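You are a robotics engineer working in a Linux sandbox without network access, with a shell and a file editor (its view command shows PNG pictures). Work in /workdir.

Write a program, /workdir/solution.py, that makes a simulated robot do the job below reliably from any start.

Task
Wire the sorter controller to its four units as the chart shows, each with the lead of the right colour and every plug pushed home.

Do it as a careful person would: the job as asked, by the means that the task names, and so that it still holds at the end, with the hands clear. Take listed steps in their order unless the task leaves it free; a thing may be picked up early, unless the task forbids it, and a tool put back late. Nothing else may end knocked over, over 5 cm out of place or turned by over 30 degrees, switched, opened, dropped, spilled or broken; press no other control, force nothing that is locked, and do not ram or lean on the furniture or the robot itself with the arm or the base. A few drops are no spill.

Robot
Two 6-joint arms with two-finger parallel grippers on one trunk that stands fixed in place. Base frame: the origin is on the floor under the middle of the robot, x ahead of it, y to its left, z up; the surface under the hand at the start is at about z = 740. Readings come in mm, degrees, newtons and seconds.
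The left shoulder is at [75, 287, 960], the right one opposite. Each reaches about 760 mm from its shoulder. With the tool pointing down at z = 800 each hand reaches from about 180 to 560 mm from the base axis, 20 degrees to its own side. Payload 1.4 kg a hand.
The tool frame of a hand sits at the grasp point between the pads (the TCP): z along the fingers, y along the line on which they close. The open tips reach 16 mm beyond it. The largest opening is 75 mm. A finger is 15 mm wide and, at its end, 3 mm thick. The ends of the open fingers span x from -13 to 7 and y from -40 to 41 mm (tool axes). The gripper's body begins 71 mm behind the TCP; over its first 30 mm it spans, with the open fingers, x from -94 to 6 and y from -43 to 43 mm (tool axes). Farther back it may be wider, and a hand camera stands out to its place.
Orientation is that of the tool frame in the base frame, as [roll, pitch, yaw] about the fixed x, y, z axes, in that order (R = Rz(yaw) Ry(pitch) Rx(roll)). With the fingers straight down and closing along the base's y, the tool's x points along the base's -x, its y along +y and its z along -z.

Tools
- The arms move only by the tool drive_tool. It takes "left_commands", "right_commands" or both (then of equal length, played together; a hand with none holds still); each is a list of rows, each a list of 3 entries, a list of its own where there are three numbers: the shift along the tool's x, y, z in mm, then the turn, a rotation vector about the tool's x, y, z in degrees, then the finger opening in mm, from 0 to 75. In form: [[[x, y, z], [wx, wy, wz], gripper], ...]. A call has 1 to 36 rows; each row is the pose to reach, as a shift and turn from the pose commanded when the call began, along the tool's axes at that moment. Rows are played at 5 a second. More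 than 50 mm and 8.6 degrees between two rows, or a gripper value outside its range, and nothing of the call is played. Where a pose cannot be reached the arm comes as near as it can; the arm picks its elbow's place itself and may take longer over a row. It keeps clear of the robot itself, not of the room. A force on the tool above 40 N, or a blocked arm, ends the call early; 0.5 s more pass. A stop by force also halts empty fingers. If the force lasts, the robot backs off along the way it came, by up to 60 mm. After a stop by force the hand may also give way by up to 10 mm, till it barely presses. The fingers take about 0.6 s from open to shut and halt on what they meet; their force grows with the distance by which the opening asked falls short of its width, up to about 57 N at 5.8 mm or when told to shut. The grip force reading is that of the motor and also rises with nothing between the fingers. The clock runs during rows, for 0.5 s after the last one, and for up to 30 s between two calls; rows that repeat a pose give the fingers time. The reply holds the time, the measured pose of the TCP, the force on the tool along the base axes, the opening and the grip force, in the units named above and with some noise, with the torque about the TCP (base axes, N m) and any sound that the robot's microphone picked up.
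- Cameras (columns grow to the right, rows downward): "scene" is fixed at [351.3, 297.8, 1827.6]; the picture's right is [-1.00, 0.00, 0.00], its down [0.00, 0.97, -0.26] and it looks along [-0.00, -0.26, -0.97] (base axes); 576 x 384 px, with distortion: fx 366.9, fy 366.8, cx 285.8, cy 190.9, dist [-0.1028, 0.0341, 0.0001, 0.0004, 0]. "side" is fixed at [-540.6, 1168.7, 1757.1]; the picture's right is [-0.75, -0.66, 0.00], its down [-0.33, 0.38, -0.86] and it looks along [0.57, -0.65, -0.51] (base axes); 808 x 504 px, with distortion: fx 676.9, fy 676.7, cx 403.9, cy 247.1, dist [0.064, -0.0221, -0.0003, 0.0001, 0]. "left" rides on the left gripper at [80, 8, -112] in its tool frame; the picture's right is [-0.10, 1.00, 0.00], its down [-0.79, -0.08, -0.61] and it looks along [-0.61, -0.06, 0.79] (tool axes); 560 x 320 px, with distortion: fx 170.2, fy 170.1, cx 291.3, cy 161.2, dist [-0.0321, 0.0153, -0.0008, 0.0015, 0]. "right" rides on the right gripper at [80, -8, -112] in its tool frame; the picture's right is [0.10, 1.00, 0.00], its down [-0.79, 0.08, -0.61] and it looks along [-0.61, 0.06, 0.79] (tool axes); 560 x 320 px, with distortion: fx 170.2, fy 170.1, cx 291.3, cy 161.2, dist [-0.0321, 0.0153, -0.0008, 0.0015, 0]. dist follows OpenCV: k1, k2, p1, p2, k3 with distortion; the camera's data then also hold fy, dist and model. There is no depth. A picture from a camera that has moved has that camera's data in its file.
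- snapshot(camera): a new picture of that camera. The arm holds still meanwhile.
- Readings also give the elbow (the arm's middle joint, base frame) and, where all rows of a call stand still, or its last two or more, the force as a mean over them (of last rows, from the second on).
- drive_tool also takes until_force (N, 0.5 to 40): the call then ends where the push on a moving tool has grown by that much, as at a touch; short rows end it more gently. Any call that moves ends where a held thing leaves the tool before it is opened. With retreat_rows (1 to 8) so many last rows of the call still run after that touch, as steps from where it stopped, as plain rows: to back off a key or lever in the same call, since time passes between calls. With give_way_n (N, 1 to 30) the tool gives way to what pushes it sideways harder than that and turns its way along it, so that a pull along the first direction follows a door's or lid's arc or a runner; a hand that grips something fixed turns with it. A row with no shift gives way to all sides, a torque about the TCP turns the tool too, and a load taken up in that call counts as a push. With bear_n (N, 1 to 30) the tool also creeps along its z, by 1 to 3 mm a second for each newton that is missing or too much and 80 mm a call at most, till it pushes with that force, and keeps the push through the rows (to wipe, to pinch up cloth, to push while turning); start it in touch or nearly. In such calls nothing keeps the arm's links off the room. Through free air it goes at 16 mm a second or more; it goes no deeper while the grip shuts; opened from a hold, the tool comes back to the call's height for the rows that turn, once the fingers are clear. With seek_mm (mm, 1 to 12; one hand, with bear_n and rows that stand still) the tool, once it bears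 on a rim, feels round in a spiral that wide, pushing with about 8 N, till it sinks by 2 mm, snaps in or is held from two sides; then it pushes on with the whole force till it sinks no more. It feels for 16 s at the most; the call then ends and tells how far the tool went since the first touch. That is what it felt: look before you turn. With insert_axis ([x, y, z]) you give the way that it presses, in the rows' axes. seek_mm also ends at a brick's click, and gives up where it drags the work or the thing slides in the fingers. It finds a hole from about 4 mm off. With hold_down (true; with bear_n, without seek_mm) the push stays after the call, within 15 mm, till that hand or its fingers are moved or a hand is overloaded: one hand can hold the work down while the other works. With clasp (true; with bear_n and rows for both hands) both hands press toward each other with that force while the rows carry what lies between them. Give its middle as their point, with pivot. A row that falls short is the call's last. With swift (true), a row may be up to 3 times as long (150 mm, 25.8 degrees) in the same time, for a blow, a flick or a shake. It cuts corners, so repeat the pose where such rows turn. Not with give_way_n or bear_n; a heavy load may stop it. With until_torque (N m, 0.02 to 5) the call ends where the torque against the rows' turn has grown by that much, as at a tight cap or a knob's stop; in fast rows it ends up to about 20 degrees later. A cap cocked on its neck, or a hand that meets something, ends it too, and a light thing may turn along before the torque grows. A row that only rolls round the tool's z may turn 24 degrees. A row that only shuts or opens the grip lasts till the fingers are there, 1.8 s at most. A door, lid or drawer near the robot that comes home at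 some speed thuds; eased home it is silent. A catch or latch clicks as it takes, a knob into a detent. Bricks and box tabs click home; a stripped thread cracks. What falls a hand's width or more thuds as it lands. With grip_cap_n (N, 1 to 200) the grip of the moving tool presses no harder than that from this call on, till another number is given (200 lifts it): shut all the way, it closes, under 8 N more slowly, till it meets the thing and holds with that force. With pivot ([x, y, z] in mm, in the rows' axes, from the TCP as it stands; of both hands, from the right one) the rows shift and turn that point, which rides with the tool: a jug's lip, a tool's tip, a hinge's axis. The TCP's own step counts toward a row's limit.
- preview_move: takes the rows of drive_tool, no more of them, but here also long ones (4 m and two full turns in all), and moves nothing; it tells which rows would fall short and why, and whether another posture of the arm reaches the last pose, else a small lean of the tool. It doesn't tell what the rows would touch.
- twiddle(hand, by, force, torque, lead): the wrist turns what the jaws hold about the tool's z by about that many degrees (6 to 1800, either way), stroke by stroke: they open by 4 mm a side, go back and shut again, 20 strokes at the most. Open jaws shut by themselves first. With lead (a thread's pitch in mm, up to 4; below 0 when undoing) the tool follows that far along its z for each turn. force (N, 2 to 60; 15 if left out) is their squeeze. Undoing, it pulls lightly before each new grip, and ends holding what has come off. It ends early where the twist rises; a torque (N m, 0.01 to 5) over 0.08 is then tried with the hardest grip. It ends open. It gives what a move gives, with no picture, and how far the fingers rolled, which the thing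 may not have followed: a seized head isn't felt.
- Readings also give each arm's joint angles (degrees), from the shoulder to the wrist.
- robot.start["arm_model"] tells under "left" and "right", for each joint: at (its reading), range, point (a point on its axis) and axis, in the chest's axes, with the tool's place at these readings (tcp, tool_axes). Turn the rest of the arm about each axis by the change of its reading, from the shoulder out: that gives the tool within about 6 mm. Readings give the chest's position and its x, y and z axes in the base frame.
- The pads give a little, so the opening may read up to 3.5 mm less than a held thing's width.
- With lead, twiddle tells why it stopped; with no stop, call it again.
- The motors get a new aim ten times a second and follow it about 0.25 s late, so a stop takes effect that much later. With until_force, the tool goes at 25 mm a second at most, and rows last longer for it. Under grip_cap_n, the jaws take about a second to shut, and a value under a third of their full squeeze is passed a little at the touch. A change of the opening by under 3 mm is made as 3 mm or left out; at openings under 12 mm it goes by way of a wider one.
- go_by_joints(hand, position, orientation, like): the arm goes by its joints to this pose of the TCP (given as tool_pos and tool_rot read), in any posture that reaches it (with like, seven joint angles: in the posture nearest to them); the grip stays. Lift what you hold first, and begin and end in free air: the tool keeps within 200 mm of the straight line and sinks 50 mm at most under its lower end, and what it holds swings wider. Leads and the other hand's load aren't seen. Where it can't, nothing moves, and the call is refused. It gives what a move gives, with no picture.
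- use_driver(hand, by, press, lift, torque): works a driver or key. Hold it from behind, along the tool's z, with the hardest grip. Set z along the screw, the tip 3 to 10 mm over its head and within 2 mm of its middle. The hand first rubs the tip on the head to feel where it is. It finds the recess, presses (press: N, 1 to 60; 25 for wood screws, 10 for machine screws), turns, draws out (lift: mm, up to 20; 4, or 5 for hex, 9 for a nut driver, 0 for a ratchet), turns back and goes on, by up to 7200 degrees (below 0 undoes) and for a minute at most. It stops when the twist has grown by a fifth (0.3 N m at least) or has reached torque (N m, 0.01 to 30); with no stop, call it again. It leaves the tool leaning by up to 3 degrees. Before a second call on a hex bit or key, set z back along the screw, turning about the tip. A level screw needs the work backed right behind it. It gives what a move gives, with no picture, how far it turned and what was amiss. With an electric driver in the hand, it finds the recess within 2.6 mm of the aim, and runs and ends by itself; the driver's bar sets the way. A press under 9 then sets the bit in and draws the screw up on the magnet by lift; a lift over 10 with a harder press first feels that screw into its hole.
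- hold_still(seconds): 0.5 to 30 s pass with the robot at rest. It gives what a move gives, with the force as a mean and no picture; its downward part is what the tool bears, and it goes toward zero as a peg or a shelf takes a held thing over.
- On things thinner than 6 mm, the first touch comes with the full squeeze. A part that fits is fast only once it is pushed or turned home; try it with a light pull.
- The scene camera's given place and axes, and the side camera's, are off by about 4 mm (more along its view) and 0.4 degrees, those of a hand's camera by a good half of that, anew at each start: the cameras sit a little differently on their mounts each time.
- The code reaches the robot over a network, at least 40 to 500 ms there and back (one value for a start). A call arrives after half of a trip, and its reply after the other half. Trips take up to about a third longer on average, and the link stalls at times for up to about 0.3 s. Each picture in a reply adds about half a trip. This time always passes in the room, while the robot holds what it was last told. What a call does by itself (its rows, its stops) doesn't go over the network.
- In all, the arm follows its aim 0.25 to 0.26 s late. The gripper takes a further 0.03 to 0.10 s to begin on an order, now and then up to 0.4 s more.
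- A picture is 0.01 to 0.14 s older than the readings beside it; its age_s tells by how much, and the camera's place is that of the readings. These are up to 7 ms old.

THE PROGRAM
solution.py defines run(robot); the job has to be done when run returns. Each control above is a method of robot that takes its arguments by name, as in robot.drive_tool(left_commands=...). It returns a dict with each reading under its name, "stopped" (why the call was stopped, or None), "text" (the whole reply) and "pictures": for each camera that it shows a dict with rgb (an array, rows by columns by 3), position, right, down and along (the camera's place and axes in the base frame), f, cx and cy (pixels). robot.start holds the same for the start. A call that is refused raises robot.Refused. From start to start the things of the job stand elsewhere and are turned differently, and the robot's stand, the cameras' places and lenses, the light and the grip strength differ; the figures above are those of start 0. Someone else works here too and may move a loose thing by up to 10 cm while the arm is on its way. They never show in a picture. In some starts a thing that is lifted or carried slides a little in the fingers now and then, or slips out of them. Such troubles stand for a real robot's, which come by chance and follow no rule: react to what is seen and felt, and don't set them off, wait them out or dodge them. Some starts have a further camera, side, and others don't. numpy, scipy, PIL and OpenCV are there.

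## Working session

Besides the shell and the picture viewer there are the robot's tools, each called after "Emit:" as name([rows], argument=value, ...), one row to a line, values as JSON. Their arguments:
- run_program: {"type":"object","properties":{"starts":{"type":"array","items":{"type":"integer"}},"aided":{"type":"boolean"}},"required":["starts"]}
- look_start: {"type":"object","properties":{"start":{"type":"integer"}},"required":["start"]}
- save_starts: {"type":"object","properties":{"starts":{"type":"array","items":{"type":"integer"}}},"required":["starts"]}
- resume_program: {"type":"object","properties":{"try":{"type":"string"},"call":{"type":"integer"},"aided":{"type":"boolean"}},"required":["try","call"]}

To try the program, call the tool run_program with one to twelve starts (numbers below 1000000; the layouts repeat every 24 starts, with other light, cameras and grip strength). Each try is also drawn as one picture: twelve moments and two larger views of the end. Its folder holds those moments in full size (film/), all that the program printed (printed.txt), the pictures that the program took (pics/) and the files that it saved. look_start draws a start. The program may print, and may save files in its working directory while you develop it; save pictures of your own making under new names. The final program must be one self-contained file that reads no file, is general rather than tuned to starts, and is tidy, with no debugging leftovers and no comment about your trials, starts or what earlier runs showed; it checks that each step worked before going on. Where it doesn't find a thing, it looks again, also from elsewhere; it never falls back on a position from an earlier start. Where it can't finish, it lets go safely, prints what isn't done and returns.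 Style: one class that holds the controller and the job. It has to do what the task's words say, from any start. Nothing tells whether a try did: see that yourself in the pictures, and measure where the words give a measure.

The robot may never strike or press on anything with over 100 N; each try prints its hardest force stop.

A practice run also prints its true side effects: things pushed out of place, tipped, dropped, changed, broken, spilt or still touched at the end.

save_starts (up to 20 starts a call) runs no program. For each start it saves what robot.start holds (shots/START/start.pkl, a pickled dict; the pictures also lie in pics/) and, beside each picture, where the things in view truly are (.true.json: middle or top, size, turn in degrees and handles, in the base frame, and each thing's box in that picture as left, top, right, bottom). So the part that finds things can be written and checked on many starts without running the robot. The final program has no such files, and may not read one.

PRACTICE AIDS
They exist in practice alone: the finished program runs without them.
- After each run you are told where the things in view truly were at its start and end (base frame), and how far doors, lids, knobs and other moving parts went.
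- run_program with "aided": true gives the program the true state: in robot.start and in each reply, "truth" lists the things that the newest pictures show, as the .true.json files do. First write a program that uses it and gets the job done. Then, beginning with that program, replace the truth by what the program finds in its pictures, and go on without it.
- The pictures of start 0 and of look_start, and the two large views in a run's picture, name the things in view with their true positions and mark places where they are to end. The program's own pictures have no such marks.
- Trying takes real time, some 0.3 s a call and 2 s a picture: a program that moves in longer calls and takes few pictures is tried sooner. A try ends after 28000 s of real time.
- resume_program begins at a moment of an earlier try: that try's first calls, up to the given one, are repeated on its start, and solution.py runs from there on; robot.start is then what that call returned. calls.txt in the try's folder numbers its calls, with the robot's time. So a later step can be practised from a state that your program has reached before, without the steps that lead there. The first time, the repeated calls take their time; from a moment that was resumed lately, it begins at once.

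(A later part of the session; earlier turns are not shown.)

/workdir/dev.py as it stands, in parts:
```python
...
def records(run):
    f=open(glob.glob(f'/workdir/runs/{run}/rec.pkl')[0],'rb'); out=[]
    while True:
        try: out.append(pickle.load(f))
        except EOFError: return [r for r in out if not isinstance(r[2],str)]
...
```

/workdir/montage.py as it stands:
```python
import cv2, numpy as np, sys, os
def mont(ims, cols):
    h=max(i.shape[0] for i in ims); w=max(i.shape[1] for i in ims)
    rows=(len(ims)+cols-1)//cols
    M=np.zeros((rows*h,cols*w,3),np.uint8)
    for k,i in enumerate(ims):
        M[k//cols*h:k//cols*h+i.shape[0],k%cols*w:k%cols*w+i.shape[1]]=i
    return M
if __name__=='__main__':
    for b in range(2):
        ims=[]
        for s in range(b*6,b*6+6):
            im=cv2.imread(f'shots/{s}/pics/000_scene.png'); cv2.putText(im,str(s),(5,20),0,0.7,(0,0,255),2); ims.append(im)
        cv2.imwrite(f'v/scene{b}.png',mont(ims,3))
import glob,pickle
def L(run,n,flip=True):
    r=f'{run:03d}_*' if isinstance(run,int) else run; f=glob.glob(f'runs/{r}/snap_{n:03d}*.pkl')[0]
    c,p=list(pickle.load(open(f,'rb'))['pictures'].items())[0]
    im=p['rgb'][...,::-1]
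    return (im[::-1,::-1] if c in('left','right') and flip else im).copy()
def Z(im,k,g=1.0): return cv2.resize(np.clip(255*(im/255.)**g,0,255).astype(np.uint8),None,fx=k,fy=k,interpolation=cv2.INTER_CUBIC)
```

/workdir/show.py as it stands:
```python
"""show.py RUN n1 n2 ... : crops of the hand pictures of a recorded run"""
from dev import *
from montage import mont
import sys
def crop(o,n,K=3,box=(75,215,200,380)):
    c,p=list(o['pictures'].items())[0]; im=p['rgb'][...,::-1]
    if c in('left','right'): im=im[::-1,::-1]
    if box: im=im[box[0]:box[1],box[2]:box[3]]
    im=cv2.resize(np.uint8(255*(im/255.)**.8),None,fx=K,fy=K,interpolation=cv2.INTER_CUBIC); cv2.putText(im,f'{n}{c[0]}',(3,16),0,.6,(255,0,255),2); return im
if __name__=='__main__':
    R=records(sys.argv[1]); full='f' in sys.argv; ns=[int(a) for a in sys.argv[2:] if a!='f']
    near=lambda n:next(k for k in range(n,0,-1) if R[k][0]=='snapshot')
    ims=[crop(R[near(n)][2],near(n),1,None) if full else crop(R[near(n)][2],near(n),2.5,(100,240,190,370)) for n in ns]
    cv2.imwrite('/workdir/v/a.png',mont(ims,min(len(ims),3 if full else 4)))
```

Emit:
run_program(starts=[91,92,93,96,97,98,99,100,101,102,103,106], aided=true)

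```text
start 91: the program ran to its end; ended at 456 s after 258 calls; force stops 0; side effects: none; picture: runs/050_start91/film.png
truly, at the start (base frame, mm): yellow lead middle [363.0, 182.0, 743.0]; yellow plug middle [435.0, 384.0, 747.0], turned -85.0 degrees; yellow plug middle [468.0, -5.0, 747.0], turned -85.0 degrees; red lead middle [421.0, 200.0, 743.0]; red plug middle [477.0, 347.0, 747.0], turned -87.0 degrees; red plug middle [490.0, 58.0, 747.0], turned -87.0 degrees; white lead middle [329.0, -224.0, 741.0]; white plug middle [460.0, -56.0, 747.0], turned -104.0 degrees; white plug middle [366.0, -434.0, 747.0], turned -104.0 degrees; blue lead middle [461.0, -319.0, 743.0]; blue plug middle [463.0, -160.0, 747.0], turned -67.0 degrees; blue plug middle [577.0, -427.0, 747.0], turned -67.0 degrees
truly, at the end (base frame, mm): yellow lead middle [398.0, 118.0, 754.0]; yellow plug middle [526.0, 245.0, 778.0], turned -90.0 degrees; yellow plug middle [525.0, -20.0, 778.0], turned -90.0 degrees; red lead middle [444.0, 10.0, 764.0]; red plug middle [524.0, 140.0, 777.0], turned -90.0 degrees; red plug middle [524.0, -120.0, 778.0], turned -90.0 degrees; white lead middle [396.0, -98.0, 756.0]; white plug middle [523.0, 30.0, 778.0], turned -90.0 degrees; white plug middle [524.0, -230.0, 778.0], turned -90.0 degrees; blue lead middle [449.0, -203.0, 759.0]; blue plug middle [525.0, -70.0, 778.0], turned -90.0 degrees; blue plug middle [525.0, -335.0, 778.0], turned -90.0 degrees; bearing ball middle [447.0, -663.0, 761.0], turned -90.0 degrees; sorting cup middle [543.0, -585.0, 762.0], turned -90.0 degrees; bearing ball middle [489.0, -663.0, 761.0], turned -90.0 degrees; bearing ball middle [447.0, -705.0, 761.0], turned -90.0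 degrees
All eight plugs are home.

start 92: the program ran to its end; ended at 681 s after 322 calls; force stops 0; side effects: none; picture: runs/050_start92/film.png
truly, at the start (base frame, mm): yellow lead middle [335.0, 225.0, 743.0]; yellow plug middle [429.0, 418.0, 747.0], turned -91.0 degrees; yellow plug middle [419.0, 28.0, 747.0], turned -91.0 degrees; red lead middle [422.0, 160.0, 743.0]; red plug middle [455.0, 314.0, 747.0], turned -79.0 degrees; red plug middle [513.0, 30.0, 747.0], turned -79.0 degrees; white lead middle [362.0, -220.0, 743.0]; white plug middle [472.0, -37.0, 747.0], turned -97.0 degrees; white plug middle [426.0, -424.0, 747.0], turned -97.0 degrees; blue lead middle [374.0, -226.0, 743.0]; blue plug middle [438.0, -81.0, 747.0], turned -90.0 degrees; blue plug middle [440.0, -371.0, 747.0], turned -90.0 degrees
truly, at the end (base frame, mm): yellow lead middle [398.0, 166.0, 754.0]; yellow plug middle [526.0, 295.0, 778.0], turned -90.0 degrees; yellow plug middle [525.0, 30.0, 778.0], turned -90.0 degrees; red lead middle [443.0, 59.0, 765.0]; red plug middle [523.0, 190.0, 778.0], turned -90.0 degrees; red plug middle [523.0, -70.0, 778.0], turned -89.0 degrees; white lead middle [444.0, -74.0, 759.0]; white plug middle [523.0, 81.0, 778.0], turned -93.0 degrees; white plug middle [523.0, -181.0, 778.0], turned -89.0 degrees; blue lead middle [449.0, -152.0, 758.0]; blue plug middle [525.0, -20.0, 778.0], turned -90.0 degrees; blue plug middle [525.0, -285.0, 778.0], turned -90.0 degrees; bearing ball middle [447.0, -613.0, 761.0], turned -90.0 degrees; bearing ball middle [489.0, -613.0, 761.0], turned -90.0 degrees; sorting cup middle [543.0, -535.0, 762.0], turned -90.0 degrees; bearing ball middle [447.0, -655.0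, 761.0], turned -90.0 degrees
All eight plugs are home.

start 93: the program ran to its end; ended at 531 s after 315 calls; force stops 0; side effects: none; picture: runs/050_start93/film.png
truly, at the start (base frame, mm): yellow lead middle [402.0, 199.0, 743.0]; yellow plug middle [526.0, 373.0, 747.0], turned -101.0 degrees; yellow plug middle [453.0, -10.0, 747.0], turned -101.0 degrees; red lead middle [423.0, 202.0, 743.0]; red plug middle [525.0, 323.0, 747.0], turned -107.0 degrees; red plug middle [442.0, 45.0, 747.0], turned -107.0 degrees; white lead middle [338.0, -317.0, 742.0]; white plug middle [380.0, -107.0, 747.0], turned -77.0 degrees; white plug middle [466.0, -488.0, 747.0], turned -77.0 degrees; blue lead middle [444.0, -326.0, 743.0]; blue plug middle [477.0, -171.0, 747.0], turned -78.0 degrees; blue plug middle [537.0, -455.0, 747.0], turned -78.0 degrees; bearing ball middle [447.0, -663.0, 761.0], turned -90.0 degrees; bearing ball middle [447.0, -705.0, 761.0], turned -90.0 degrees; bearing ball middle [489.0, -663.0, 761.0], turned -90.0 degrees; sorting cup middle [543.0, -585.0, 762.0], turned -90.0 degrees
truly, at the end (base frame, mm): yellow lead middle [399.0, 107.0, 754.0]; yellow plug middle [525.0, 245.0, 778.0], turned -90.0 degrees; yellow plug middle [525.0, -21.0, 778.0], turned -90.0 degrees; red lead middle [444.0, 9.0, 764.0]; red plug middle [524.0, 140.0, 778.0], turned -90.0 degrees; red plug middle [523.0, -120.0, 777.0], turned -90.0 degrees; white lead middle [397.0, -100.0, 756.0]; white plug middle [524.0, 30.0, 778.0], turned -90.0 degrees; white plug middle [524.0, -230.0, 778.0], turned -89.0 degrees; blue lead middle [449.0, -202.0, 758.0]; blue plug middle [525.0, -70.0, 778.0], turned -91.0 degrees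; blue plug middle [525.0, -335.0, 778.0], turned -90.0 degrees; bearing ball middle [447.0, -663.0, 761.0], turned -90.0 degrees; sorting cup middle [543.0, -585.0, 762.0], turned -90.0 degrees; bearing ball middle [489.0, -663.0, 761.0], turned -90.0 degrees; bearing ball middle [447.0, -705.0, 761.0], turned -90.0 degrees
All eight plugs are home.

start 96: the program ran to its end; ended at 396 s after 242 calls; force stops 0; side effects: none; picture: runs/050_start96/film.png
truly, at the start (base frame, mm): yellow lead middle [353.0, 197.0, 743.0]; yellow plug middle [455.0, 386.0, 747.0], turned -94.0 degrees; yellow plug middle [429.0, -3.0, 747.0], turned -94.0 degrees; red lead middle [392.0, 200.0, 743.0]; red plug middle [458.0, 343.0, 747.0], turned -91.0 degrees; red plug middle [451.0, 53.0, 747.0], turned -91.0 degrees; white lead middle [414.0, -306.0, 743.0]; white plug middle [458.0, -80.0, 747.0], turned -78.0 degrees; white plug middle [538.0, -462.0, 747.0], turned -78.0 degrees; blue lead middle [430.0, -294.0, 743.0]; blue plug middle [530.0, -171.0, 747.0], turned -105.0 degrees; blue plug middle [454.0, -451.0, 747.0], turned -105.0 degrees
truly, at the end (base frame, mm): yellow lead middle [348.0, 119.0, 754.0]; yellow plug middle [475.0, 245.0, 778.0], turned -90.0 degrees; yellow plug middle [475.0, -20.0, 778.0], turned -90.0 degrees; red lead middle [394.0, 9.0, 764.0]; red plug middle [474.0, 140.0, 778.0], turned -90.0 degrees; red plug middle [474.0, -120.0, 778.0], turned -90.0 degrees; white lead middle [350.0, -126.0, 757.0]; white plug middle [474.0, 30.0, 778.0], turned -90.0 degrees; white plug middle [474.0, -230.0, 778.0], turned -90.0 degrees; blue lead middle [400.0, -202.0, 760.0]; blue plug middle [475.0, -70.0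, 778.0], turned -90.0 degrees; blue plug middle [475.0, -335.0, 778.0], turned -90.0 degrees; sorting cup middle [493.0, -585.0, 762.0], turned -90.0 degrees; bearing ball middle [397.0, -663.0, 761.0], turned -90.0 degrees; bearing ball middle [439.0, -663.0, 761.0], turned -90.0 degrees; scrap tray middle [558.0, 530.0, 755.0], turned -90.0 degrees
All eight plugs are home.

start 97: the program ran to its end; ended at 515 s after 304 calls; force stops 0; side effects: none; picture: runs/050_start97/film.png
truly, at the start (base frame, mm): yellow lead middle [309.0, 313.0, 716.0]; yellow plug middle [405.0, 492.0, 749.0], turned -95.0 degrees; yellow plug middle [371.0, 103.0, 750.0], turned -112.0 degrees; red lead middle [442.0, 375.0, 743.0]; red plug middle [548.0, 491.0, 747.0], turned -109.0 degrees; red plug middle [454.0, 217.0, 747.0], turned -109.0 degrees; white lead middle [463.0, -142.0, 743.0]; white plug middle [510.0, 67.0, 747.0], turned -79.0 degrees; white plug middle [587.0, -316.0, 747.0], turned -79.0 degrees; blue lead middle [510.0, -148.0, 743.0]; blue plug middle [502.0, 14.0, 747.0], turned -63.0 degrees; blue plug middle [636.0, -243.0, 747.0], turned -63.0 degrees; bearing ball middle [447.0, -513.0, 761.0], turned -90.0 degrees; bearing ball middle [447.0, -555.0, 761.0], turned -90.0 degrees; bearing ball middle [489.0, -513.0, 761.0], turned -90.0 degrees; bearing ball middle [447.0, -597.0, 761.0], turned -90.0 degrees
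truly, at the end (base frame, mm): yellow lead middle [398.0, 265.0, 756.0]; yellow plug middle [525.0, 395.0, 778.0], turned -90.0 degrees; yellow plug middle [525.0, 130.0, 778.0], turned -90.0 degrees; red lead middle [443.0, 160.0, 767.0]; red plug middle [524.0, 290.0, 778.0], turned -90.0 degrees; red plug middle [524.0, 30.0, 778.0], turned -90.0 degrees; white lead middle [397.0, 44.0, 756.0]; white plug middle [524.0, 180.0, 778.0], turned -90.0 degrees; white plug middle [524.0, -80.0, 778.0], turned -89.0 degrees; blue lead middle [448.0, -57.0, 759.0]; blue plug middle [525.0, 80.0, 778.0], turned -90.0 degrees; blue plug middle [525.0, -185.0, 778.0], turned -90.0 degrees; bearing ball middle [447.0, -513.0, 761.0], turned -90.0 degrees; bearing ball middle [447.0, -555.0, 761.0], turned -90.0 degrees; bearing ball middle [489.0, -513.0, 761.0], turned -90.0 degrees; bearing ball middle [447.0, -597.0, 761.0], turned -90.0 degrees
All eight plugs are home.

start 98: the program ran to its end; ended at 775 s after 454 calls; force stops 1, the hardest at 92 N; side effects: none; picture: runs/050_start98/film.png
truly, at the start (base frame, mm): yellow lead middle [332.0, 160.0, 743.0]; yellow plug middle [441.0, 344.0, 747.0], turned -96.0 degrees; yellow plug middle [400.0, -44.0, 747.0], turned -96.0 degrees; red lead middle [387.0, 143.0, 743.0]; red plug middle [447.0, 289.0, 747.0], turned -89.0 degrees; red plug middle [452.0, -1.0, 747.0], turned -89.0 degrees; white lead middle [304.0, -298.0, 713.0]; white plug middle [404.0, -121.0, 749.0], turned -97.0 degrees; white plug middle [355.0, -509.0, 752.0], turned -115.0 degrees; blue lead middle [394.0, -271.0, 743.0]; blue plug middle [498.0, -151.0, 747.0], turned -107.0 degrees; blue plug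 middle [413.0, -429.0, 747.0], turned -107.0 degrees
truly, at the end (base frame, mm): yellow lead middle [422.0, 25.0, 755.0]; yellow plug middle [525.0, 194.0, 778.0], turned -89.0 degrees; yellow plug middle [525.0, -71.0, 778.0], turned -86.0 degrees; red lead middle [448.0, -41.0, 759.0]; red plug middle [524.0, 90.0, 778.0], turned -91.0 degrees; red plug middle [523.0, -171.0, 778.0], turned -88.0 degrees; white lead middle [400.0, -165.0, 756.0]; white plug middle [524.0, -20.0, 778.0], turned -90.0 degrees; white plug middle [524.0, -280.0, 778.0], turned -90.0 degrees; blue lead middle [390.0, -170.0, 756.0]; blue plug middle [525.0, -120.0, 778.0], turned -90.0 degrees; blue plug middle [293.0, -104.0, 731.0], turned 85.0 degrees; sorting cup middle [543.0, -635.0, 762.0], turned -90.0 degrees; hand wheel middle [418.0, 685.0, 748.0], turned -90.0 degrees; bearing ball middle [447.0, -713.0, 761.0], turned -90.0 degrees; bearing ball middle [489.0, -713.0, 761.0], turned -90.0 degrees
Not plugged home: COUNTER

start 99: the program ran to its end; ended at 444 s after 246 calls; force stops 0; side effects: none; picture: runs/050_start99/film.png
truly, at the start (base frame, mm): yellow lead middle [304.0, 208.0, 743.0]; yellow plug middle [350.0, 418.0, 747.0], turned -78.0 degrees; yellow plug middle [433.0, 37.0, 747.0], turned -78.0 degrees; red lead middle [355.0, 263.0, 743.0]; red plug middle [424.0, 405.0, 747.0], turned -93.0 degrees; red plug middle [411.0, 115.0, 747.0], turned -93.0 degrees; white lead middle [248.0, -222.0, 707.0]; white plug middle [294.0, -14.0, 755.0], turned -67.0 degrees; white plug middle [346.0, -398.0, 749.0], turned -84.0 degrees; blue lead middle [317.0, -152.0, 743.0]; blue plug middle [417.0, -29.0, 747.0], turned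 -105.0 degrees; blue plug middle [341.0, -309.0, 747.0], turned -105.0 degrees
truly, at the end (base frame, mm): yellow lead middle [348.0, 165.0, 755.0]; yellow plug middle [476.0, 295.0, 778.0], turned -90.0 degrees; yellow plug middle [475.0, 30.0, 778.0], turned -90.0 degrees; red lead middle [393.0, 59.0, 766.0]; red plug middle [474.0, 190.0, 778.0], turned -90.0 degrees; red plug middle [473.0, -70.0, 778.0], turned -90.0 degrees; white lead middle [347.0, -49.0, 756.0]; white plug middle [474.0, 80.0, 778.0], turned -91.0 degrees; white plug middle [474.0, -180.0, 778.0], turned -90.0 degrees; blue lead middle [399.0, -153.0, 759.0]; blue plug middle [475.0, -20.0, 778.0], turned -90.0 degrees; blue plug middle [475.0, -285.0, 778.0], turned -90.0 degrees; bearing ball middle [397.0, -613.0, 761.0], turned -90.0 degrees; sorting cup middle [493.0, -535.0, 762.0], turned -90.0 degrees; bearing ball middle [439.0, -613.0, 761.0], turned -90.0 degrees; bearing ball middle [397.0, -655.0, 761.0], turned -90.0 degrees
All eight plugs are home.

start 100: the program ran to its end; ended at 506 s after 278 calls; force stops 0; side effects: none; picture: runs/050_start100/film.png
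truly, at the start (base frame, mm): yellow lead middle [381.0, 174.0, 743.0]; yellow plug middle [494.0, 357.0, 747.0], turned -98.0 degrees; yellow plug middle [425.0, -31.0, 747.0], turned -98.0 degrees; red lead middle [331.0, 134.0, 744.0]; red plug middle [340.0, 292.0, 747.0], turned -70.0 degrees; red plug middle [437.0, 17.0, 747.0], turned -71.0 degrees; white lead middle [263.0, -258.0, 728.0]; white plug middle [379.0, -80.0, 747.0], turned -96.0 degrees; white plug middle [318.0, -466.0, 749.0], turned -104.0 degrees; blue lead middle [387.0, -294.0, 743.0]; blue plug middle [417.0, -138.0, 747.0], turned -77.0 degrees; blue plug middle [483.0, -420.0, 747.0], turned -77.0 degrees
truly, at the end (base frame, mm): yellow lead middle [348.0, 111.0, 756.0]; yellow plug middle [476.0, 245.0, 778.0], turned -90.0 degrees; yellow plug middle [475.0, -20.0, 778.0], turned -90.0 degrees; red lead middle [397.0, 10.0, 759.0]; red plug middle [474.0, 140.0, 778.0], turned -91.0 degrees; red plug middle [473.0, -120.0, 778.0], turned -90.0 degrees; white lead middle [347.0, -99.0, 756.0]; white plug middle [474.0, 30.0, 778.0], turned -90.0 degrees; white plug middle [473.0, -230.0, 778.0], turned -90.0 degrees; blue lead middle [399.0, -203.0, 758.0]; blue plug middle [475.0, -70.0, 778.0], turned -90.0 degrees; blue plug middle [475.0, -335.0, 778.0], turned -90.0 degrees; sorting cup middle [493.0, -585.0, 762.0], turned -90.0 degrees; bearing ball middle [397.0, -663.0, 761.0], turned -90.0 degrees; bearing ball middle [439.0, -663.0, 761.0], turned -90.0 degrees; scrap tray middle [558.0, 530.0, 755.0], turned -90.0 degrees
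All eight plugs are home.

start 101: the program ran to its end; ended at 458 s after 239 calls; force stops 0; side effects: none; picture: runs/050_start101/film.png
truly, at the start (base frame, mm): yellow lead middle [458.0, 245.0, 743.0]; yellow plug middle [589.0, 415.0, 747.0], turned -103.0 degrees; yellow plug middle [498.0, 43.0, 747.0], turned -97.0 degrees; red lead middle [408.0, 224.0, 744.0]; red plug middle [416.0, 380.0, 747.0], turned -72.0 degrees; red plug middle [513.0, 100.0, 747.0], turned -76.0 degrees; white lead middle [314.0, -193.0, 727.0]; white plug middle [396.0, 2.0, 748.0], turned -87.0 degrees; white plug middle [400.0, -387.0, 747.0], turned -92.0 degrees; blue lead middle [519.0, -259.0, 743.0]; blue plug middle [602.0, -125.0, 747.0], turned -99.0 degrees; blue plug middle [563.0, -412.0, 747.0], turned -98.0 degrees
truly, at the end (base frame, mm): yellow lead middle [399.0, 170.0, 755.0]; yellow plug middle [526.0, 295.0, 778.0], turned -90.0 degrees; yellow plug middle [525.0, 30.0, 778.0], turned -90.0 degrees; red lead middle [444.0, 59.0, 765.0]; red plug middle [524.0, 190.0, 778.0], turned -90.0 degrees; red plug middle [523.0, -71.0, 778.0], turned -89.0 degrees; white lead middle [397.0, -49.0, 756.0]; white plug middle [524.0, 80.0, 778.0], turned -90.0 degrees; white plug middle [524.0, -180.0, 778.0], turned -90.0 degrees; blue lead middle [449.0, -152.0, 758.0]; blue plug middle [525.0, -20.0, 778.0], turned -90.0 degrees; blue plug middle [525.0, -285.0, 778.0], turned -90.0 degrees; bearing ball middle [447.0, -613.0, 761.0], turned -90.0 degrees; bearing ball middle [489.0, -613.0, 761.0], turned -90.0 degrees; bearing ball middle [447.0, -655.0, 761.0], turned -90.0 degrees; sorting cup middle [543.0, -535.0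, 762.0], turned -90.0 degrees
All eight plugs are home.

start 102: the program ran to its end; ended at 417 s after 243 calls; force stops 0; side effects: none; picture: runs/050_start102/film.png
truly, at the start (base frame, mm): yellow lead middle [382.0, 256.0, 744.0]; yellow plug middle [441.0, 459.0, 747.0], turned -84.0 degrees; yellow plug middle [493.0, 78.0, 747.0], turned -80.0 degrees; red lead middle [386.0, 250.0, 744.0]; red plug middle [447.0, 382.0, 747.0], turned -100.0 degrees; red plug middle [465.0, 120.0, 747.0], turned -79.0 degrees; white lead middle [315.0, -177.0, 729.0]; white plug middle [389.0, 21.0, 748.0], turned -85.0 degrees; white plug middle [410.0, -367.0, 747.0], turned -89.0 degrees; blue lead middle [408.0, -162.0, 743.0]; blue plug middle [495.0, -29.0, 747.0], turned -99.0 degrees; blue plug middle [448.0, -315.0, 747.0], turned -99.0 degrees; bearing ball middle [447.0, -563.0, 761.0], turned -90.0 degrees; bearing ball middle [447.0, -605.0, 761.0], turned -90.0 degrees; bearing ball middle [489.0, -563.0, 761.0], turned -90.0 degrees; ball rest middle [468.0, -605.0, 747.0], turned -90.0 degrees
truly, at the end (base frame, mm): yellow lead middle [428.0, 214.0, 756.0]; yellow plug middle [526.0, 345.0, 778.0], turned -90.0 degrees; yellow plug middle [525.0, 80.0, 778.0], turned -89.0 degrees; red lead middle [446.0, 113.0, 763.0]; red plug middle [524.0, 240.0, 778.0], turned -90.0 degrees; red plug middle [524.0, -20.0, 778.0], turned -90.0 degrees; white lead middle [397.0, 1.0, 756.0]; white plug middle [524.0, 130.0, 778.0], turned -90.0 degrees; white plug middle [524.0, -130.0, 778.0], turned -90.0 degrees; blue lead middle [449.0, -102.0, 758.0]; blue plug middle [525.0, 30.0, 778.0], turned -90.0 degrees; blue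 plug middle [525.0, -235.0, 778.0], turned -90.0 degrees; bearing ball middle [447.0, -563.0, 761.0], turned -90.0 degrees; bearing ball middle [447.0, -605.0, 761.0], turned -90.0 degrees; bearing ball middle [489.0, -563.0, 761.0], turned -90.0 degrees; ball rest middle [468.0, -605.0, 747.0], turned -90.0 degrees
All eight plugs are home.

start 103: the program ran to its end; ended at 414 s after 230 calls; force stops 0; side effects: none; picture: runs/050_start103/film.png
truly, at the start (base frame, mm): yellow lead middle [379.0, 231.0, 744.0]; yellow plug middle [496.0, 415.0, 747.0], turned -99.0 degrees; yellow plug middle [432.0, 30.0, 747.0], turned -99.0 degrees; red lead middle [357.0, 239.0, 743.0]; red plug middle [391.0, 393.0, 747.0], turned -79.0 degrees; red plug middle [446.0, 108.0, 747.0], turned -79.0 degrees; white lead middle [293.0, -195.0, 743.0]; white plug middle [412.0, -17.0, 747.0], turned -100.0 degrees; white plug middle [346.0, -402.0, 747.0], turned -100.0 degrees; blue lead middle [407.0, -260.0, 743.0]; blue plug middle [430.0, -103.0, 747.0], turned -74.0 degrees; blue plug middle [509.0, -382.0, 747.0], turned -74.0 degrees
truly, at the end (base frame, mm): yellow lead middle [382.0, 178.0, 756.0]; yellow plug middle [476.0, 295.0, 778.0], turned -90.0 degrees; yellow plug middle [475.0, 30.0, 778.0], turned -89.0 degrees; red lead middle [395.0, 64.0, 760.0]; red plug middle [474.0, 190.0, 778.0], turned -90.0 degrees; red plug middle [473.0, -70.0, 778.0], turned -91.0 degrees; white lead middle [347.0, -50.0, 756.0]; white plug middle [474.0, 80.0, 778.0], turned -90.0 degrees; white plug middle [474.0, -180.0, 778.0], turned -90.0 degrees; blue lead middle [399.0, -153.0, 759.0]; blue plug middle [475.0, -20.0, 778.0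], turned -90.0 degrees; blue plug middle [475.0, -285.0, 778.0], turned -90.0 degrees; bearing ball middle [397.0, -613.0, 761.0], turned -90.0 degrees; sorting cup middle [493.0, -535.0, 762.0], turned -90.0 degrees; bearing ball middle [439.0, -613.0, 761.0], turned -90.0 degrees; bearing ball middle [397.0, -655.0, 761.0], turned -90.0 degrees
All eight plugs are home.

start 106: the program ran to its end; ended at 739 s after 387 calls; force stops 0; side effects: none; picture: runs/050_start106/film.png
truly, at the start (base frame, mm): yellow lead middle [331.0, 230.0, 744.0]; yellow plug middle [404.0, 431.0, 747.0], turned -85.0 degrees; yellow plug middle [435.0, 43.0, 747.0], turned -87.0 degrees; red lead middle [330.0, 236.0, 744.0]; red plug middle [407.0, 376.0, 747.0], turned -94.0 degrees; red plug middle [376.0, 84.0, 748.0], turned -97.0 degrees; white lead middle [399.0, -204.0, 743.0]; white plug middle [450.0, 4.0, 747.0], turned -80.0 degrees; white plug middle [520.0, -380.0, 747.0], turned -80.0 degrees; blue lead middle [369.0, -274.0, 744.0]; blue plug middle [436.0, -131.0, 747.0], turned -92.0 degrees; blue plug middle [431.0, -420.0, 747.0], turned -91.0 degrees
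truly, at the end (base frame, mm): yellow lead middle [376.0, 125.0, 763.0]; yellow plug middle [476.0, 295.0, 778.0], turned -90.0 degrees; yellow plug middle [475.0, 30.0, 778.0], turned -90.0 degrees; red lead middle [396.0, 65.0, 765.0]; red plug middle [474.0, 190.0, 778.0], turned -91.0 degrees; red plug middle [474.0, -70.0, 778.0], turned -90.0 degrees; white lead middle [347.0, -49.0, 753.0]; white plug middle [474.0, 80.0, 778.0], turned -90.0 degrees; white plug middle [473.0, -180.0, 778.0], turned -90.0 degrees; blue lead middle [395.0, -152.0, 766.0]; blue plug middle [475.0, -20.0, 778.0], turned -91.0 degrees; blue plug middle [475.0, -285.0, 778.0], turned -90.0 degrees; bearing ball middle [397.0, -613.0, 761.0], turned -90.0 degrees; bearing ball middle [439.0, -613.0, 761.0], turned -90.0 degrees; sorting cup middle [493.0, -535.0, 762.0], turned -90.0 degrees; bearing ball middle [397.0, -655.0, 761.0], turned -90.0 degrees
All eight plugs are home.
```

```bash
cd /workdir && rm -rf src_023 && cp -r src src_023 && python3 sm.py '050*' | cut -c1-330 | sed 's/Counter({[^}]*})$//'
```

```text
050_start100 
 13 shift BELT: r[12,0,34,0,0] w15.2 put[-28,-430 31B[38,1,30,0,0] ok, 55C ok, 
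 79 D: no haul [0.3 
 82 D: 
 82 unplug B: w14.9 HEARD(pop) p-14! p-21! put[-28,120 seatB,1.7,0.18,-1.00 101D ok, 124B ok, 147A ok, 171GATES ok, 194SENSOR ok, 218COUNTER[38,1,30,0,0] ok, 243BELT ok, 
END 506.4 [] Counter({'D': 1}) 
050_start101 
 13 C: haul right 17 pinch3.2 30C ok, 53B ok, 78D ok, 105A ok, 128GATES ok, 153SENSOR ok, 180COUNTER ok, 204BELT ok, 
END 458.4 [] Counter() 
050_start102 13C ok, 38B ok, 61D ok, 84A ok, 107GATES ok, 
 131 SENSOR: l w14.8 f f p22 p27 
 154 push again SENSOR: w15.0 p22 p27! 
 170 COUNTER: r[38,1,30,0,0] w14.8 f f f p22 p27 seatCOUNTER,4.5,0.85,0.00 
 194 push again COUNTER: w14.8 p22! 208BELT ok, 
END 416.7 [] Counter() 
050_start103 14B ok, 37D ok, 
 62 A: lX SWEEP w14.8 f p22! 94C ok, 118COUNTER ok, 141BELT ok, 165SENSOR ok, 191GATES ok, 
END 414.0 [] Counter() 
050_start106 26D ok, 51A ok, 
 80 B: haul right 8 pinch3.4 97CX ok, 
 132 BELT: no haul [0.5 
 134 GATES: l[38,0,34,0,0] w15.0 f p22! seatSENSOR,-0.2,0.51,-1.00 
 160 B: rX w3.4 172COUNTER ok, 
 206 B: rX w15.0 pitch-5 f p22 p27! 
 235 SENSOR: l w15.3 pitch-11 f f p22 p27 seatSENSOR,4.6,0.92,1.00 
 258 push again SENSOR: w15.0 p22! 
 273 BELT: haul right 11 pinch3.4 
 294 BELT: haul right 10 pinch3.4 
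 311 BELT: r w15.0 f p22! seatCOUNTER,2.7,0.70,0.00 
 332 push again COUNTER: w15.0 p22 p27 p31 seatSENSOR,1.4,0.93,1.00 
 359 push again SENSOR: w15.0 p22 p27 p31 
END 738.6 [] Counter({'BELT': 2, 'B': 1}) 
050_start91 
 13 shift BELT: r w14.8 put[-28,-345 
 30 shift A: l w14.8 put[-28,230 47B ok, 70D ok, 97A ok, 125C ok, 149COUNTER ok, 173GATES ok, 196SENSOR ok, 221BELT ok, 
END 456.4 [] Counter() 
050_start92 
 13 shift D: r w14.8 put[-28,115 30B ok, 54A ok, 77CX ok, 101DX ok, 
 125 COUNTER: r w14.8 f f p22 p27 seatCOUNTER,4.5,0.81,0.00 
 148 push again COUNTER: w14.8 p22! 162BELT ok, 188GATES ok, 
 212 SENSOR: l w15.2 pitch7 f f f p22 p27 f p22 f p22 f f f p22 f p22 f p22 put[-28,290 256SENSOR ok, 
 292 push again A: w15.0 p22 p27 p31 
END 681.1 [] Counter({'SENSOR': 1}) 
050_start93 
 15 C: rX w15.2 f f p22 p27 seatC,3.6,0.70,1.00 
 38 push again C: w15.2 p22! 54BX ok, 
 80 D: rX SWEEP w14.8 f p22! 111A ok, 
 134 COUNTER: r[38,1,30,0,0] w15.2 f p22 p27 seatCOUNTER,1.5,0.78,0.00 
 156 push again COUNTER: w15.2 p22 p27 p31 
 170 push again COUNTER: w14.8 p22 p27 p31 
 184 unplug COUNTER: w15.2 HEARD(pop) p-14 put[-28,-275 seatCOUNTER,3.2,0.14,0.00 203COUNTER ok, 231BELT ok, 255GATES ok, 280SENSOR ok, 
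END 531.3 [] Counter() 
050_start96 
 13 shift C: haul right 7 pinch3.3 28B ok, 51D ok, 74A[38,1,30,2,-12] ok, 103C ok, 128COUNTER ok, 155BELT[38,1,34,0,12] ok, 183GATES ok, 207SENSOR ok, 
END 396.4 [] Counter() 
050_start97 
 17 shift COUNTER: haul right 3 pinch3.0 
 33 B: l w18.5 SWEEP w18.4 w14.9 put[-28,20 58A ok, 81C[38,1,30,-2,0] ok, 105D ok, 128B ok, 151GATES ok, 174SENSOR ok, 200COUNTER ok, 
 224 BELT: r[38,1,30,0,12] w14.6 f f p22 p27 seatBELT,3.8,0.59,1.00 
 251 push again BELT: w14.9 p22! 
 276 push again D: w14.6 p22 p27 p31 
END 515.3 [] Counter({'B': 1}) 
050_start98 
 13 shift BELT: r[38,0,34,0,0] w15.2 put[-28,-415 31C ok, 56B ok, 79D ok, 102A ok, 
 125 COUNTER: r w15.6 HEARD(thud) STOP(stopped in row 9 (right hand) 
 158 BELT: r 164GATES ok, 187SENSOR ok, 
 214 BELT: r 
 220 COUNTER: rX w19.8 SWEEP w19.8 w19.8 
 245 BELT: r 
 251 COUNTER: haul right 10 pinch0.0 pinch0.0 pinch0.0 
 271 BELT: haul right 3 pinch3.5 
 286 BELT: r w19.1 SWEEP w18.9 w19.4 
 307 BELT: r w15.2 pitch10 f f p22 f f f p22 pitch-10 f f p22 f p22 p27! 
 347 COUNTER: rX w19.8 SWEEP w19.8 w19.8 
 370 COUNTER: no haul [0.5 
 372 COUNTER: rX w19.8 SWEEP w19.8 w19.8 
 395 COUNTER: haul right 3 pinch3.3 
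END 774.8 ['COUNTER'] Counter({'COUNTER': 10, 'BELT': 4}) 
050_start99 
 13 A: r[12,0,34,0,0] w15.2 put[-28,-120 29C ok, 53D ok, 77B ok, 101A[31,0,34,0,12] ok, 132COUNTER[38,0,30,0,0] ok, 158BELT ok, 182GATES ok, 209SENSOR[38,0,34,0,0] ok, 
END 443.9 [] Counter() 
```

```bash
cd /workdir && awk '$1>=122 && $1<=162' runs/050_start98/log.txt | cut -c1-230; python3 t_truth.py 050_start98 bw 0 250; python3 - <<'E'
from dev import *
R=records('050_start98')
for n in range(130,146):
    name,kw,o=R[n]
    if name!='snapshot':
        rows=kw.get('right_commands')
        print(n,name,len(rows or []),o['right_tool_pos'],o['right_tool_rot'],o['right_wrist_force'],o['right_width'],o['right_joint angles'],o['stopped'],o.get('heard'))
        if o['stopped']: print(o['text'][:600]); print(np.array([np.r_[r[0],r[1]] for r in rows]))
E
```

```text
123    seat A 0.3 0.81 1.00 row 0.79
123    seat B -0.3 0.89 1.00 row 0.79
123    seat C -0.4 0.87 1.00 row 0.79
125 view right [-175.6 -333.9 112.6] 0.84 w1.8(-27,-415,0,0) y2.1(-84,439,-4,0) b*1.7(-112,-328,-37,0) r1.9(-99,240,37,0)
125 == connect COUNTER 216.8
125 pick {'hand': 'right', 'tilt': 38, 'slant': 1, 'opening': 34, 'aside': 0, 'lift': 0, 'roll': 0, 'crossed': np.False_} 0.00
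128    follow 0.96 [-113.0 -331.9 7.1][-40.9 0.0 0.1]0.88 [-113.4 -332.2 7.2][-42.1 -0.1 -0.2]0.84 1.92
130    follow 0.97 [-113.4 -331.9 7.3][-41.4 -0.5 0.8]0.81 [-114.0 -331.5 7.6][-41.4 -0.7 1.3]0.81 1.75
132    miss [-1.2 1.4 -0.4] [-2.1, 1.3, -0.3]
133    shut 15.6 50.8
134    grip [-0.5 0.1 -1.8] [0.1 -0.3 0.0] 0.71 tip [-20.8 1.4 -3.5] row 0.97
134    suits [7.9 34.3 86.4]
135    heard thud
135    STOP stopped in row 9 (right hand): the force on the tool passed its limit at 92 N (the readings are from after the stop); the commanded pose is now the measured one
141 view left [-172.9 242.1 111.3] 0.84 w1.8(-27,-415,0,0) y*2.2(-83,434,22,0) b*1.4(-89,142,10,0) r*2.0(-97,238,34,0)
144 view right [-112.7 -416.2 112.0] 0.90 w1.5(-27,-415,0,0) y2.2(-83,434,22,0) b1.4(-89,142,10,0) r2.0(-97,238,34,0)
146 view right [-45.4 -418.3 112.5] 0.91 w1.2(-27,-415,0,0) y2.2(-83,434,22,0) b1.4(-89,142,10,0) r2.0(-97,238,34,0)
148 view right [-66.7 -399.9 109.9] 0.88 y2.2(-83,434,22,0) b1.4(-89,142,10,0) r2.0(-97,238,34,0)
150 view right [-176.0 -397.6 113.1] 0.82 y2.2(-83,434,22,0) b1.4(-89,142,10,0) r2.0(-97,238,34,0)
152 view right [-65.5 -262.8 113.1] 0.85 y2.2(-83,434,22,0) b1.4(-89,142,10,0) r2.0(-97,238,34,0)
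154 view right [-174.4 -258.6 110.8] 0.86 w*1.7(-80,-357,-41,0) y2.2(-83,434,22,0) b1.4(-89,142,10,0) r2.0(-97,238,34,0)
156 view right [-166.4 -358.3 111.2] 0.87 w1.4(-80,-357,-41,0) y2.2(-83,434,22,0) b1.4(-89,142,10,0) r2.0(-97,238,34,0)
158 view right [-79.0 -360.7 113.3] 0.87 w*1.9(-79,-354,-41,0) y2.2(-83,434,22,0) b1.4(-89,142,10,0) r2.0(-97,238,34,0)
158 == connect BELT 265.3
158 pick {'hand': 'right', 'tilt': 38, 'slant': 1, 'opening': 34, 'aside': 0, 'lift': 0, 'roll': 0, 'crossed': np.False_} 0.00
161    follow 1.00 [-78.3 -353.9 7.2][-40.4 0.4 0.3]0.23
0 w(-120,-27,9|-7,-3) w(-170,-417,14|-25,12) b(-28,-58,7|-17,0) b(-113,-336,7|-17,0) ; 21 w(-170,-416,13|-20,10) ; 23 w(-122,-25,7|10,0) w(-31,-417,30|-1,10) ; 25 w(-31,-416,16|-1,10) ; 26 w(-32,-412,7|4,0) ; 41 b(-44,-26,31|0,1) b(-112,-337,7|-26,0) ; 43 b(-21,-26,39|0,1) b(-113,-336,7|-30,0) ; 45 b(-15,-27,38|0,2) ; 46 b(-12,-24,38|-1,1) b(-112,-337,7|-34,0) ; 47 b(-12,-25,38|1,1) ; 48 b(-3,-25,38|0,1) ; 49 b(-0,-25,38|0,0) b(-112,-336,7|-37,0) ; 110 w(-121,-27,7|11,0) ; 112 w(-43,73,32|0,1) w(-82,-365,7|-28,0) ; 114 w(-18,74,37|0,1) b(-112,-335,7|-40,0) ; 116 w(-10,74,37|0,0) ; 117 w(-83,-363,7|-30,0) b(-112,-334,7|-41,0) ; 118 w(-0,75,38|0,1) b(-113,-332,7|-41,0) ; 133 w(-88,-369,7|-45,-1) b(-107,-331,7|-38,-5) ; 135 w(-82,-354,11|-38,-1) b(-44,202,56|-155,4) ; 136 b(-1,-25,38|-1,0) b(-107,142,10|-164,0) ; 137 b(-1,-25,38|-1,0) b(-107,142,10|-164,0) ; 138 b(-1,-25,38|-1,0) b(-107,142,10|-164,0) ; 139 b(-1,-25,38|-1,0) b(-107,142,10|-164,0) ; 140 b(-1,-25,38|-1,0) b(-107,142,10|-164,0) ; 141 b(-1,-25,38|-1,0) b(-107,142,10|-164,0) ; 142 b(-1,-25,38|-1,0) b(-107,142,10|-164,0) ; 143 b(-1,-25,38|-1,0) b(-107,142,10|-164,0) ; 144 b(-1,-25,38|-1,0) b(-107,142,10|-164,0) ; 145 b(-1,-25,38|-1,0) b(-107,142,10|-164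,0) ; 146 b(-1,-25,38|-1,0) b(-107,142,10|-164,0) ; 147 b(-1,-25,38|-1,0) b(-107,142,10|-164,0) ; 148 b(-1,-25,38|-1,0) b(-107,142,10|-164,0) ; 149 b(-1,-25,38|-1,0) b(-107,142,10|-164,0) ; 150 b(-1,-25,38|-1,0) b(-107,142,10|-164,0) ; 151 b(-1,-25,38|-1,0) b(-107,142,10|-164,0) ; 152 b(-1,-25,38|-1,0) b(-107,142,10|-164,0) ; 153 b(-1,-25,38|-1,0) b(-107,142,10|-164,0) ; 154 b(-1,-25,38|-1,0) b(-107,142,10|-164,0) ; 155 b(-1,-25,38|-1,0) b(-107,142,10|-164,0) ; 156 b(-1,-25,38|-1,0) b(-107,142,10|-164,0) ; 157 b(-1,-25,38|-1,0) b(-107,142,10|-164,0) ; 158 b(-1,-25,38|-1,0) b(-107,142,10|-164,0) ; 159 b(-1,-25,38|-1,0) b(-107,142,10|-164,0) ; 160 b(-1,-25,38|-1,0) b(-107,142,10|-164,0) ; 161 b(-1,-25,38|-1,0) b(-107,142,10|-164,0) ; 162 b(-1,-25,38|-1,0) b(-107,142,10|-164,0) ; 163 b(-1,-25,38|-1,0) b(-107,142,10|-164,0) ; 164 b(-1,-25,38|-1,0) b(-107,142,10|-164,0) ; 165 b(-1,-25,38|-1,0) b(-107,142,10|-164,0) ; 166 b(-1,-25,38|-1,0) b(-107,142,10|-164,0) ; 167 b(-1,-25,38|-1,0) b(-107,142,10|-164,0) ; 168 b(-1,-25,38|-1,0) b(-107,142,10|-164,0) ; 169 b(-1,-25,38|-1,0) b(-107,142,10|-164,0) ; 170 b(-1,-25,38|-1,0) b(-107,142,10|-164,0) ; 171 b(-1,-25,38|-1,0) b(-107,142,10|-164,0) ; 172 b(-1,-25,38|-1,0) b(-107,142,10|-163,0) ; 173 b(-1,-25,38|-1,0) b(-107,142,10|-163,0) ; 174 b(-0,-25,38|0,0) b(-88,145,11|-158,0) ; 175 b(-0,-25,38|0,0) b(-88,145,11|-158,0) ; 176 b(-0,-25,38|0,0) b(-79,142,11|-161,-1) ; 177 b(-0,-25,38|0,0) b(-79,142,11|-161,-1) ; 178 b(-0,-25,38|0,0) b(-73,141,11|-162,-2) ; 179 b(-0,-25,38|0,0) b(-72,141,11|-164,-1) ; 180 b(-0,-25,38|0,0) b(-67,139,11|-164,-1) ; 181 b(-0,-25,38|0,0) b(-67,139,11|-164,-2) ; 182 b(-0,-25,38|0,0) b(-67,139,11|-164,-2) ; 183 b(-0,-25,38|0,0) b(-67,139,11|-164,-2) ; 184 b(-0,-25,38|0,0) b(-67,139,11|-164,-2) ; 185 b(-0,-25,38|0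,0) b(-67,139,11|-164,-2) ; 186 b(-0,-25,38|0,0) b(-67,139,11|-164,-2) ; 187 b(-0,-25,38|0,0) b(-67,139,11|-164,-2) ; 188 b(-0,-25,38|0,0) b(-67,139,11|-164,-2) ; 189 b(-0,-25,38|0,0) b(-67,139,11|-164,-2) ; 190 b(-0,-25,38|0,0) b(-67,139,11|-164,-2) ; 191 b(-0,-25,38|0,0) b(-67,139,11|-164,-2) ; 192 b(-0,-25,38|0,0) b(-67,139,11|-164,-2) ; 193 b(-0,-25,38|0,0) b(-67,139,11|-164,-2) ; 194 b(-0,-25,38|0,0) b(-67,139,11|-164,-2) ; 195 b(-0,-25,38|0,0) b(-67,139,11|-164,-2) ; 196 b(-0,-25,38|0,0) b(-67,139,11|-164,-2) ; 197 b(-0,-25,38|0,0) b(-67,139,11|-164,-2) ; 198 b(-0,-25,38|0,0) b(-67,139,11|-164,-2) ; 199 b(-0,-25,38|0,0) b(-67,139,11|-164,-2) ; 200 b(-0,-25,38|0,0) b(-67,139,11|-164,-2) ; 201 b(-0,-25,38|0,0) b(-67,139,11|-164,-2) ; 202 b(-0,-25,38|0,0) b(-67,139,11|-164,-2) ; 203 b(-0,-25,38|0,0) b(-67,139,11|-164,-2) ; 204 b(-0,-25,38|0,0) b(-67,139,11|-164,-2) ; 205 b(-0,-25,38|0,0) b(-67,139,11|-164,-2) ; 206 b(-0,-25,38|0,0) b(-67,139,11|-164,-2) ; 207 b(-0,-25,38|0,0) b(-67,139,11|-164,-2) ; 208 b(-0,-25,38|0,0) b(-67,139,11|-164,-2) ; 209 b(-0,-25,38|0,0) b(-67,139,11|-164,-2) ; 210 b(-0,-25,38|0,0) b(-67,139,11|-164,-2) ; 211 b(-0,-25,38|0,0) b(-67,139,11|-164,-2) ; 212 b(-0,-25,38|0,0) b(-67,139,11|-164,-2) ; 213 b(-0,-25,38|0,0) b(-67,139,11|-164,-2) ; 214 b(-0,-25,38|0,0) b(-67,139,11|-164,-2) ; 215 b(-0,-25,38|0,0) b(-67,139,11|-164,-2) ; 216 b(-0,-25,38|0,0) b(-67,139,11|-164,-2) ; 217 b(-0,-25,38|0,0) b(-67,139,11|-164,-2) ; 218 b(-0,-25,38|0,0) b(-67,139,11|-164,-2) ; 219 b(-0,-25,38|0,0) b(-67,139,11|-164,-2) ; 220 b(-0,-25,38|0,0) b(-67,139,11|-164,-2) ; 221 b(-0,-25,38|0,0) b(-67,139,11|-164,-2) ; 222 b(-0,-25,38|0,0) b(-67,139,11|-164,-2) ; 223 b(-0,-25,38|0,0) b(-67,139,11|-164,-2) ; 224 b(-0,-25,38|0,0) b(-67,139,11|-164,-2) ; 225 b(-0,-25,38|0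,0) b(-67,139,11|-164,-2) ; 226 b(-0,-25,38|0,0) b(-67,140,11|-166,0) ; 227 b(-0,-25,38|0,0) b(-67,140,11|-166,0) ; 228 b(-0,-25,38|0,0) b(-67,136,11|-165,1) ; 229 b(-0,-25,38|0,0) b(-67,137,11|-166,0) ; 230 b(-0,-25,38|0,0) b(-67,136,11|-166,0) ; 231 b(-0,-25,38|0,0) b(-66,136,10|-166,0) ; 232 b(-0,-25,38|0,0) b(-66,136,10|-166,0) ; 233 b(-1,-25,38|0,1) b(-66,136,11|-166,0) ; 234 b(-1,-25,38|0,1) b(-66,136,11|-166,0) ; 235 b(-1,-25,38|0,1) b(-67,136,11|-164,0) ; 236 b(-1,-25,38|0,1) b(-67,137,11|-166,0) ; 237 b(-1,-25,38|0,1) b(-66,137,11|-166,0) ; 238 b(-1,-25,38|0,1) b(-66,137,11|-166,0) ; 239 b(-1,-25,38|0,1) b(-67,134,11|-165,0) ; 240 b(-1,-25,38|0,1) b(-67,135,11|-167,0) ; 241 b(-1,-25,38|0,1) b(-67,134,10|-166,0) ; 242 b(-1,-25,38|0,1) b(-67,134,10|-166,0) ; 243 b(-1,-25,38|0,1) b(-67,134,10|-166,0) ; 244 b(-1,-25,38|0,1) b(-67,134,10|-166,0) ; 245 b(-1,-25,38|0,1) b(-67,134,10|-166,0) ; 246 b(-1,-25,38|0,1) b(-67,134,10|-166,0) ; 247 b(-1,-25,38|0,1) b(-67,134,10|-166,0) ; 248 b(-1,-25,38|0,1) b(-67,134,10|-166,0) ; 249 b(-1,-25,38|0,1) b(-67,134,10|-166,0) ; 250 b(-1,-25,38|0,1) b(-67,134,10|-166,0) ; 
131 drive_tool 6 [394.5, -414.8, 770.0] [178.8, 43.0, 140.1] [-2.1, 1.3, -0.3] 33.9 [-13.6, 22.0, 0.0, 145.7, -28.0, 106.5, 19.7] None None
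133 drive_tool 3 [398.5, -414.4, 771.9] [178.3, 43.1, 140.5] [8.7, 10.3, 4.7] 15.6 [-13.7, 22.0, 0.0, 145.1, -27.8, 105.8, 19.3] None None
135 drive_tool 18 [396.9, -421.7, 831.0] [-174.5, 40.9, 153.0] [0.2, -1.4, 0.3] 0.0 [-14.9, 9.1, 0.0, 139.8, -8.3, 103.3, 9.4] stopped in row 9 (right hand): the force on the tool passed its limit at 92 N (the readings are from after the stop); the commanded pose is now the measured one thud
t: 231.2
left_tool_pos: [335.1, 478.4, 969.0]
left_tool_rot: [177.5, 21.5, -179.0]
left_wrist_force: [-0.3, 0.9, -0.6]
left_wrist_torque: [0.01, 0.02, 0.01]
left_width: 75.0
left_grasp_force: 0.1
left_joint angles: [-33.8, 2.3, 0.0, 104.8, 53.3, 80.7, -30.7]
left_elbow: [85.0, 316.9, 1224.0]
right_tool_pos: [396.9, -421.7, 831.0]
right_tool_rot: [-174.5, 40.9, 153.0]
right_wrist_force: [0.2, -1.4, 0.3]
right_wrist_torque: [-0.01, 0.04, -0.01]
right_width: 0.0
right_grasp_force: 39.5
right_joint angles: [-14.9, 9.1, 0.0, 139.8, -8.3, 103.3, 9.4]
right_elbow: [120.1, -316.1, 1221.1]
right joints
[[-16.97   7.23 -11.12  -0.68  -0.75  -0.49]
 [-27.16   9.45 -18.94  -0.7   -0.76  -0.47]
 [-36.7    9.63 -29.58  -0.7   -0.76  -0.47]
 [-46.24   9.8  -40.23  -0.71  -0.76  -0.47]
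 [-55.76   9.97 -50.87  -0.71  -0.77  -0.47]
 [-48.03  11.5  -46.05  -3.47   0.27  -4.59]
 [-51.46  16.65 -44.93  -6.27  -0.16  -8.1 ]
 [-56.16  22.22 -43.81  -9.08  -0.75 -11.58]
 [-57.33  26.5  -42.78 -11.78  -0.92 -15.17]
 [-58.5   30.78 -41.74 -14.48  -1.09 -18.76]
 [-57.6   34.29 -40.97 -17.12  -0.75 -22.4 ]
 [-58.16  38.36 -40.01 -19.82  -0.76 -25.98]
 [-59.31  42.65 -38.97 -22.54  -0.93 -29.55]
 [-60.47  46.95 -37.94 -25.26  -1.1  -33.11]
 [-57.43  53.47 -23.41 -24.93  -1.71 -32.95]
 [-52.17  58.2   -9.12 -24.96  -1.71 -32.92]
 [-46.9   62.92   5.17 -24.99  -1.71 -32.89]
 [-46.9   62.92   5.17 -24.99  -1.71 -32.89]]
136 drive_tool 3 [397.0, -420.5, 830.4] [-175.4, 40.9, 152.6] [1.8, -0.7, -0.1] 29.9 [-15.0, 9.0, 0.0, 140.0, -8.4, 102.6, 9.5] None None
137 drive_tool 5 [395.8, -420.2, 884.5] [-176.3, 41.4, 152.1] [0.0, 0.0, -1.4] 29.9 [-15.3, -0.2, 0.0, 134.8, 5.3, 101.9, 9.6] None None
138 go_by_joints 0 [395.9, -419.3, 884.1] [-176.3, 41.4, 152.2] [-0.3, -0.3, 0.1] 29.9 [-15.2, -0.2, 0.0, 134.9, 5.3, 102.0, 9.6] None None
139 drive_tool 7 [380.0, -480.3, 977.1] [-175.2, 25.0, -172.6] [-1.7, 2.1, -1.1] 29.9 [-30.6, 7.4, 0.0, 98.2, 51.5, 78.9, -34.6] None None
140 drive_tool 0 [380.1, -480.4, 977.2] [-175.2, 25.0, -172.6] [-2.1, 1.2, -1.3] 29.9 [-30.6, 7.4, 0.0, 98.1, 51.5, 78.9, -34.6] None None
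142 drive_tool 0 [380.2, -480.6, 977.4] [-175.2, 25.0, -172.6] [-2.1, 0.5, -0.2] 29.9 [-30.6, 7.4, 0.0, 98.1, 51.5, 78.8, -34.6] None None
143 drive_tool 4 [412.7, -528.9, 881.4] [-173.9, 34.3, -174.3] [0.1, 0.8, 0.4] 74.6 [-36.4, 17.4, 0.0, 111.1, 20.9, 72.7, -35.5] None None
145 drive_tool 3 [481.0, -527.2, 883.6] [-174.3, 35.4, -174.6] [-2.5, 1.2, -0.5] 74.6 [-31.1, 27.8, 0.0, 96.2, 23.2, 74.7, -30.2] None None
```

```bash
cd /workdir && python3 show.py 050_start98 125 128 130 132 134 136 138 140 143 f
```

```text
(no output)
```

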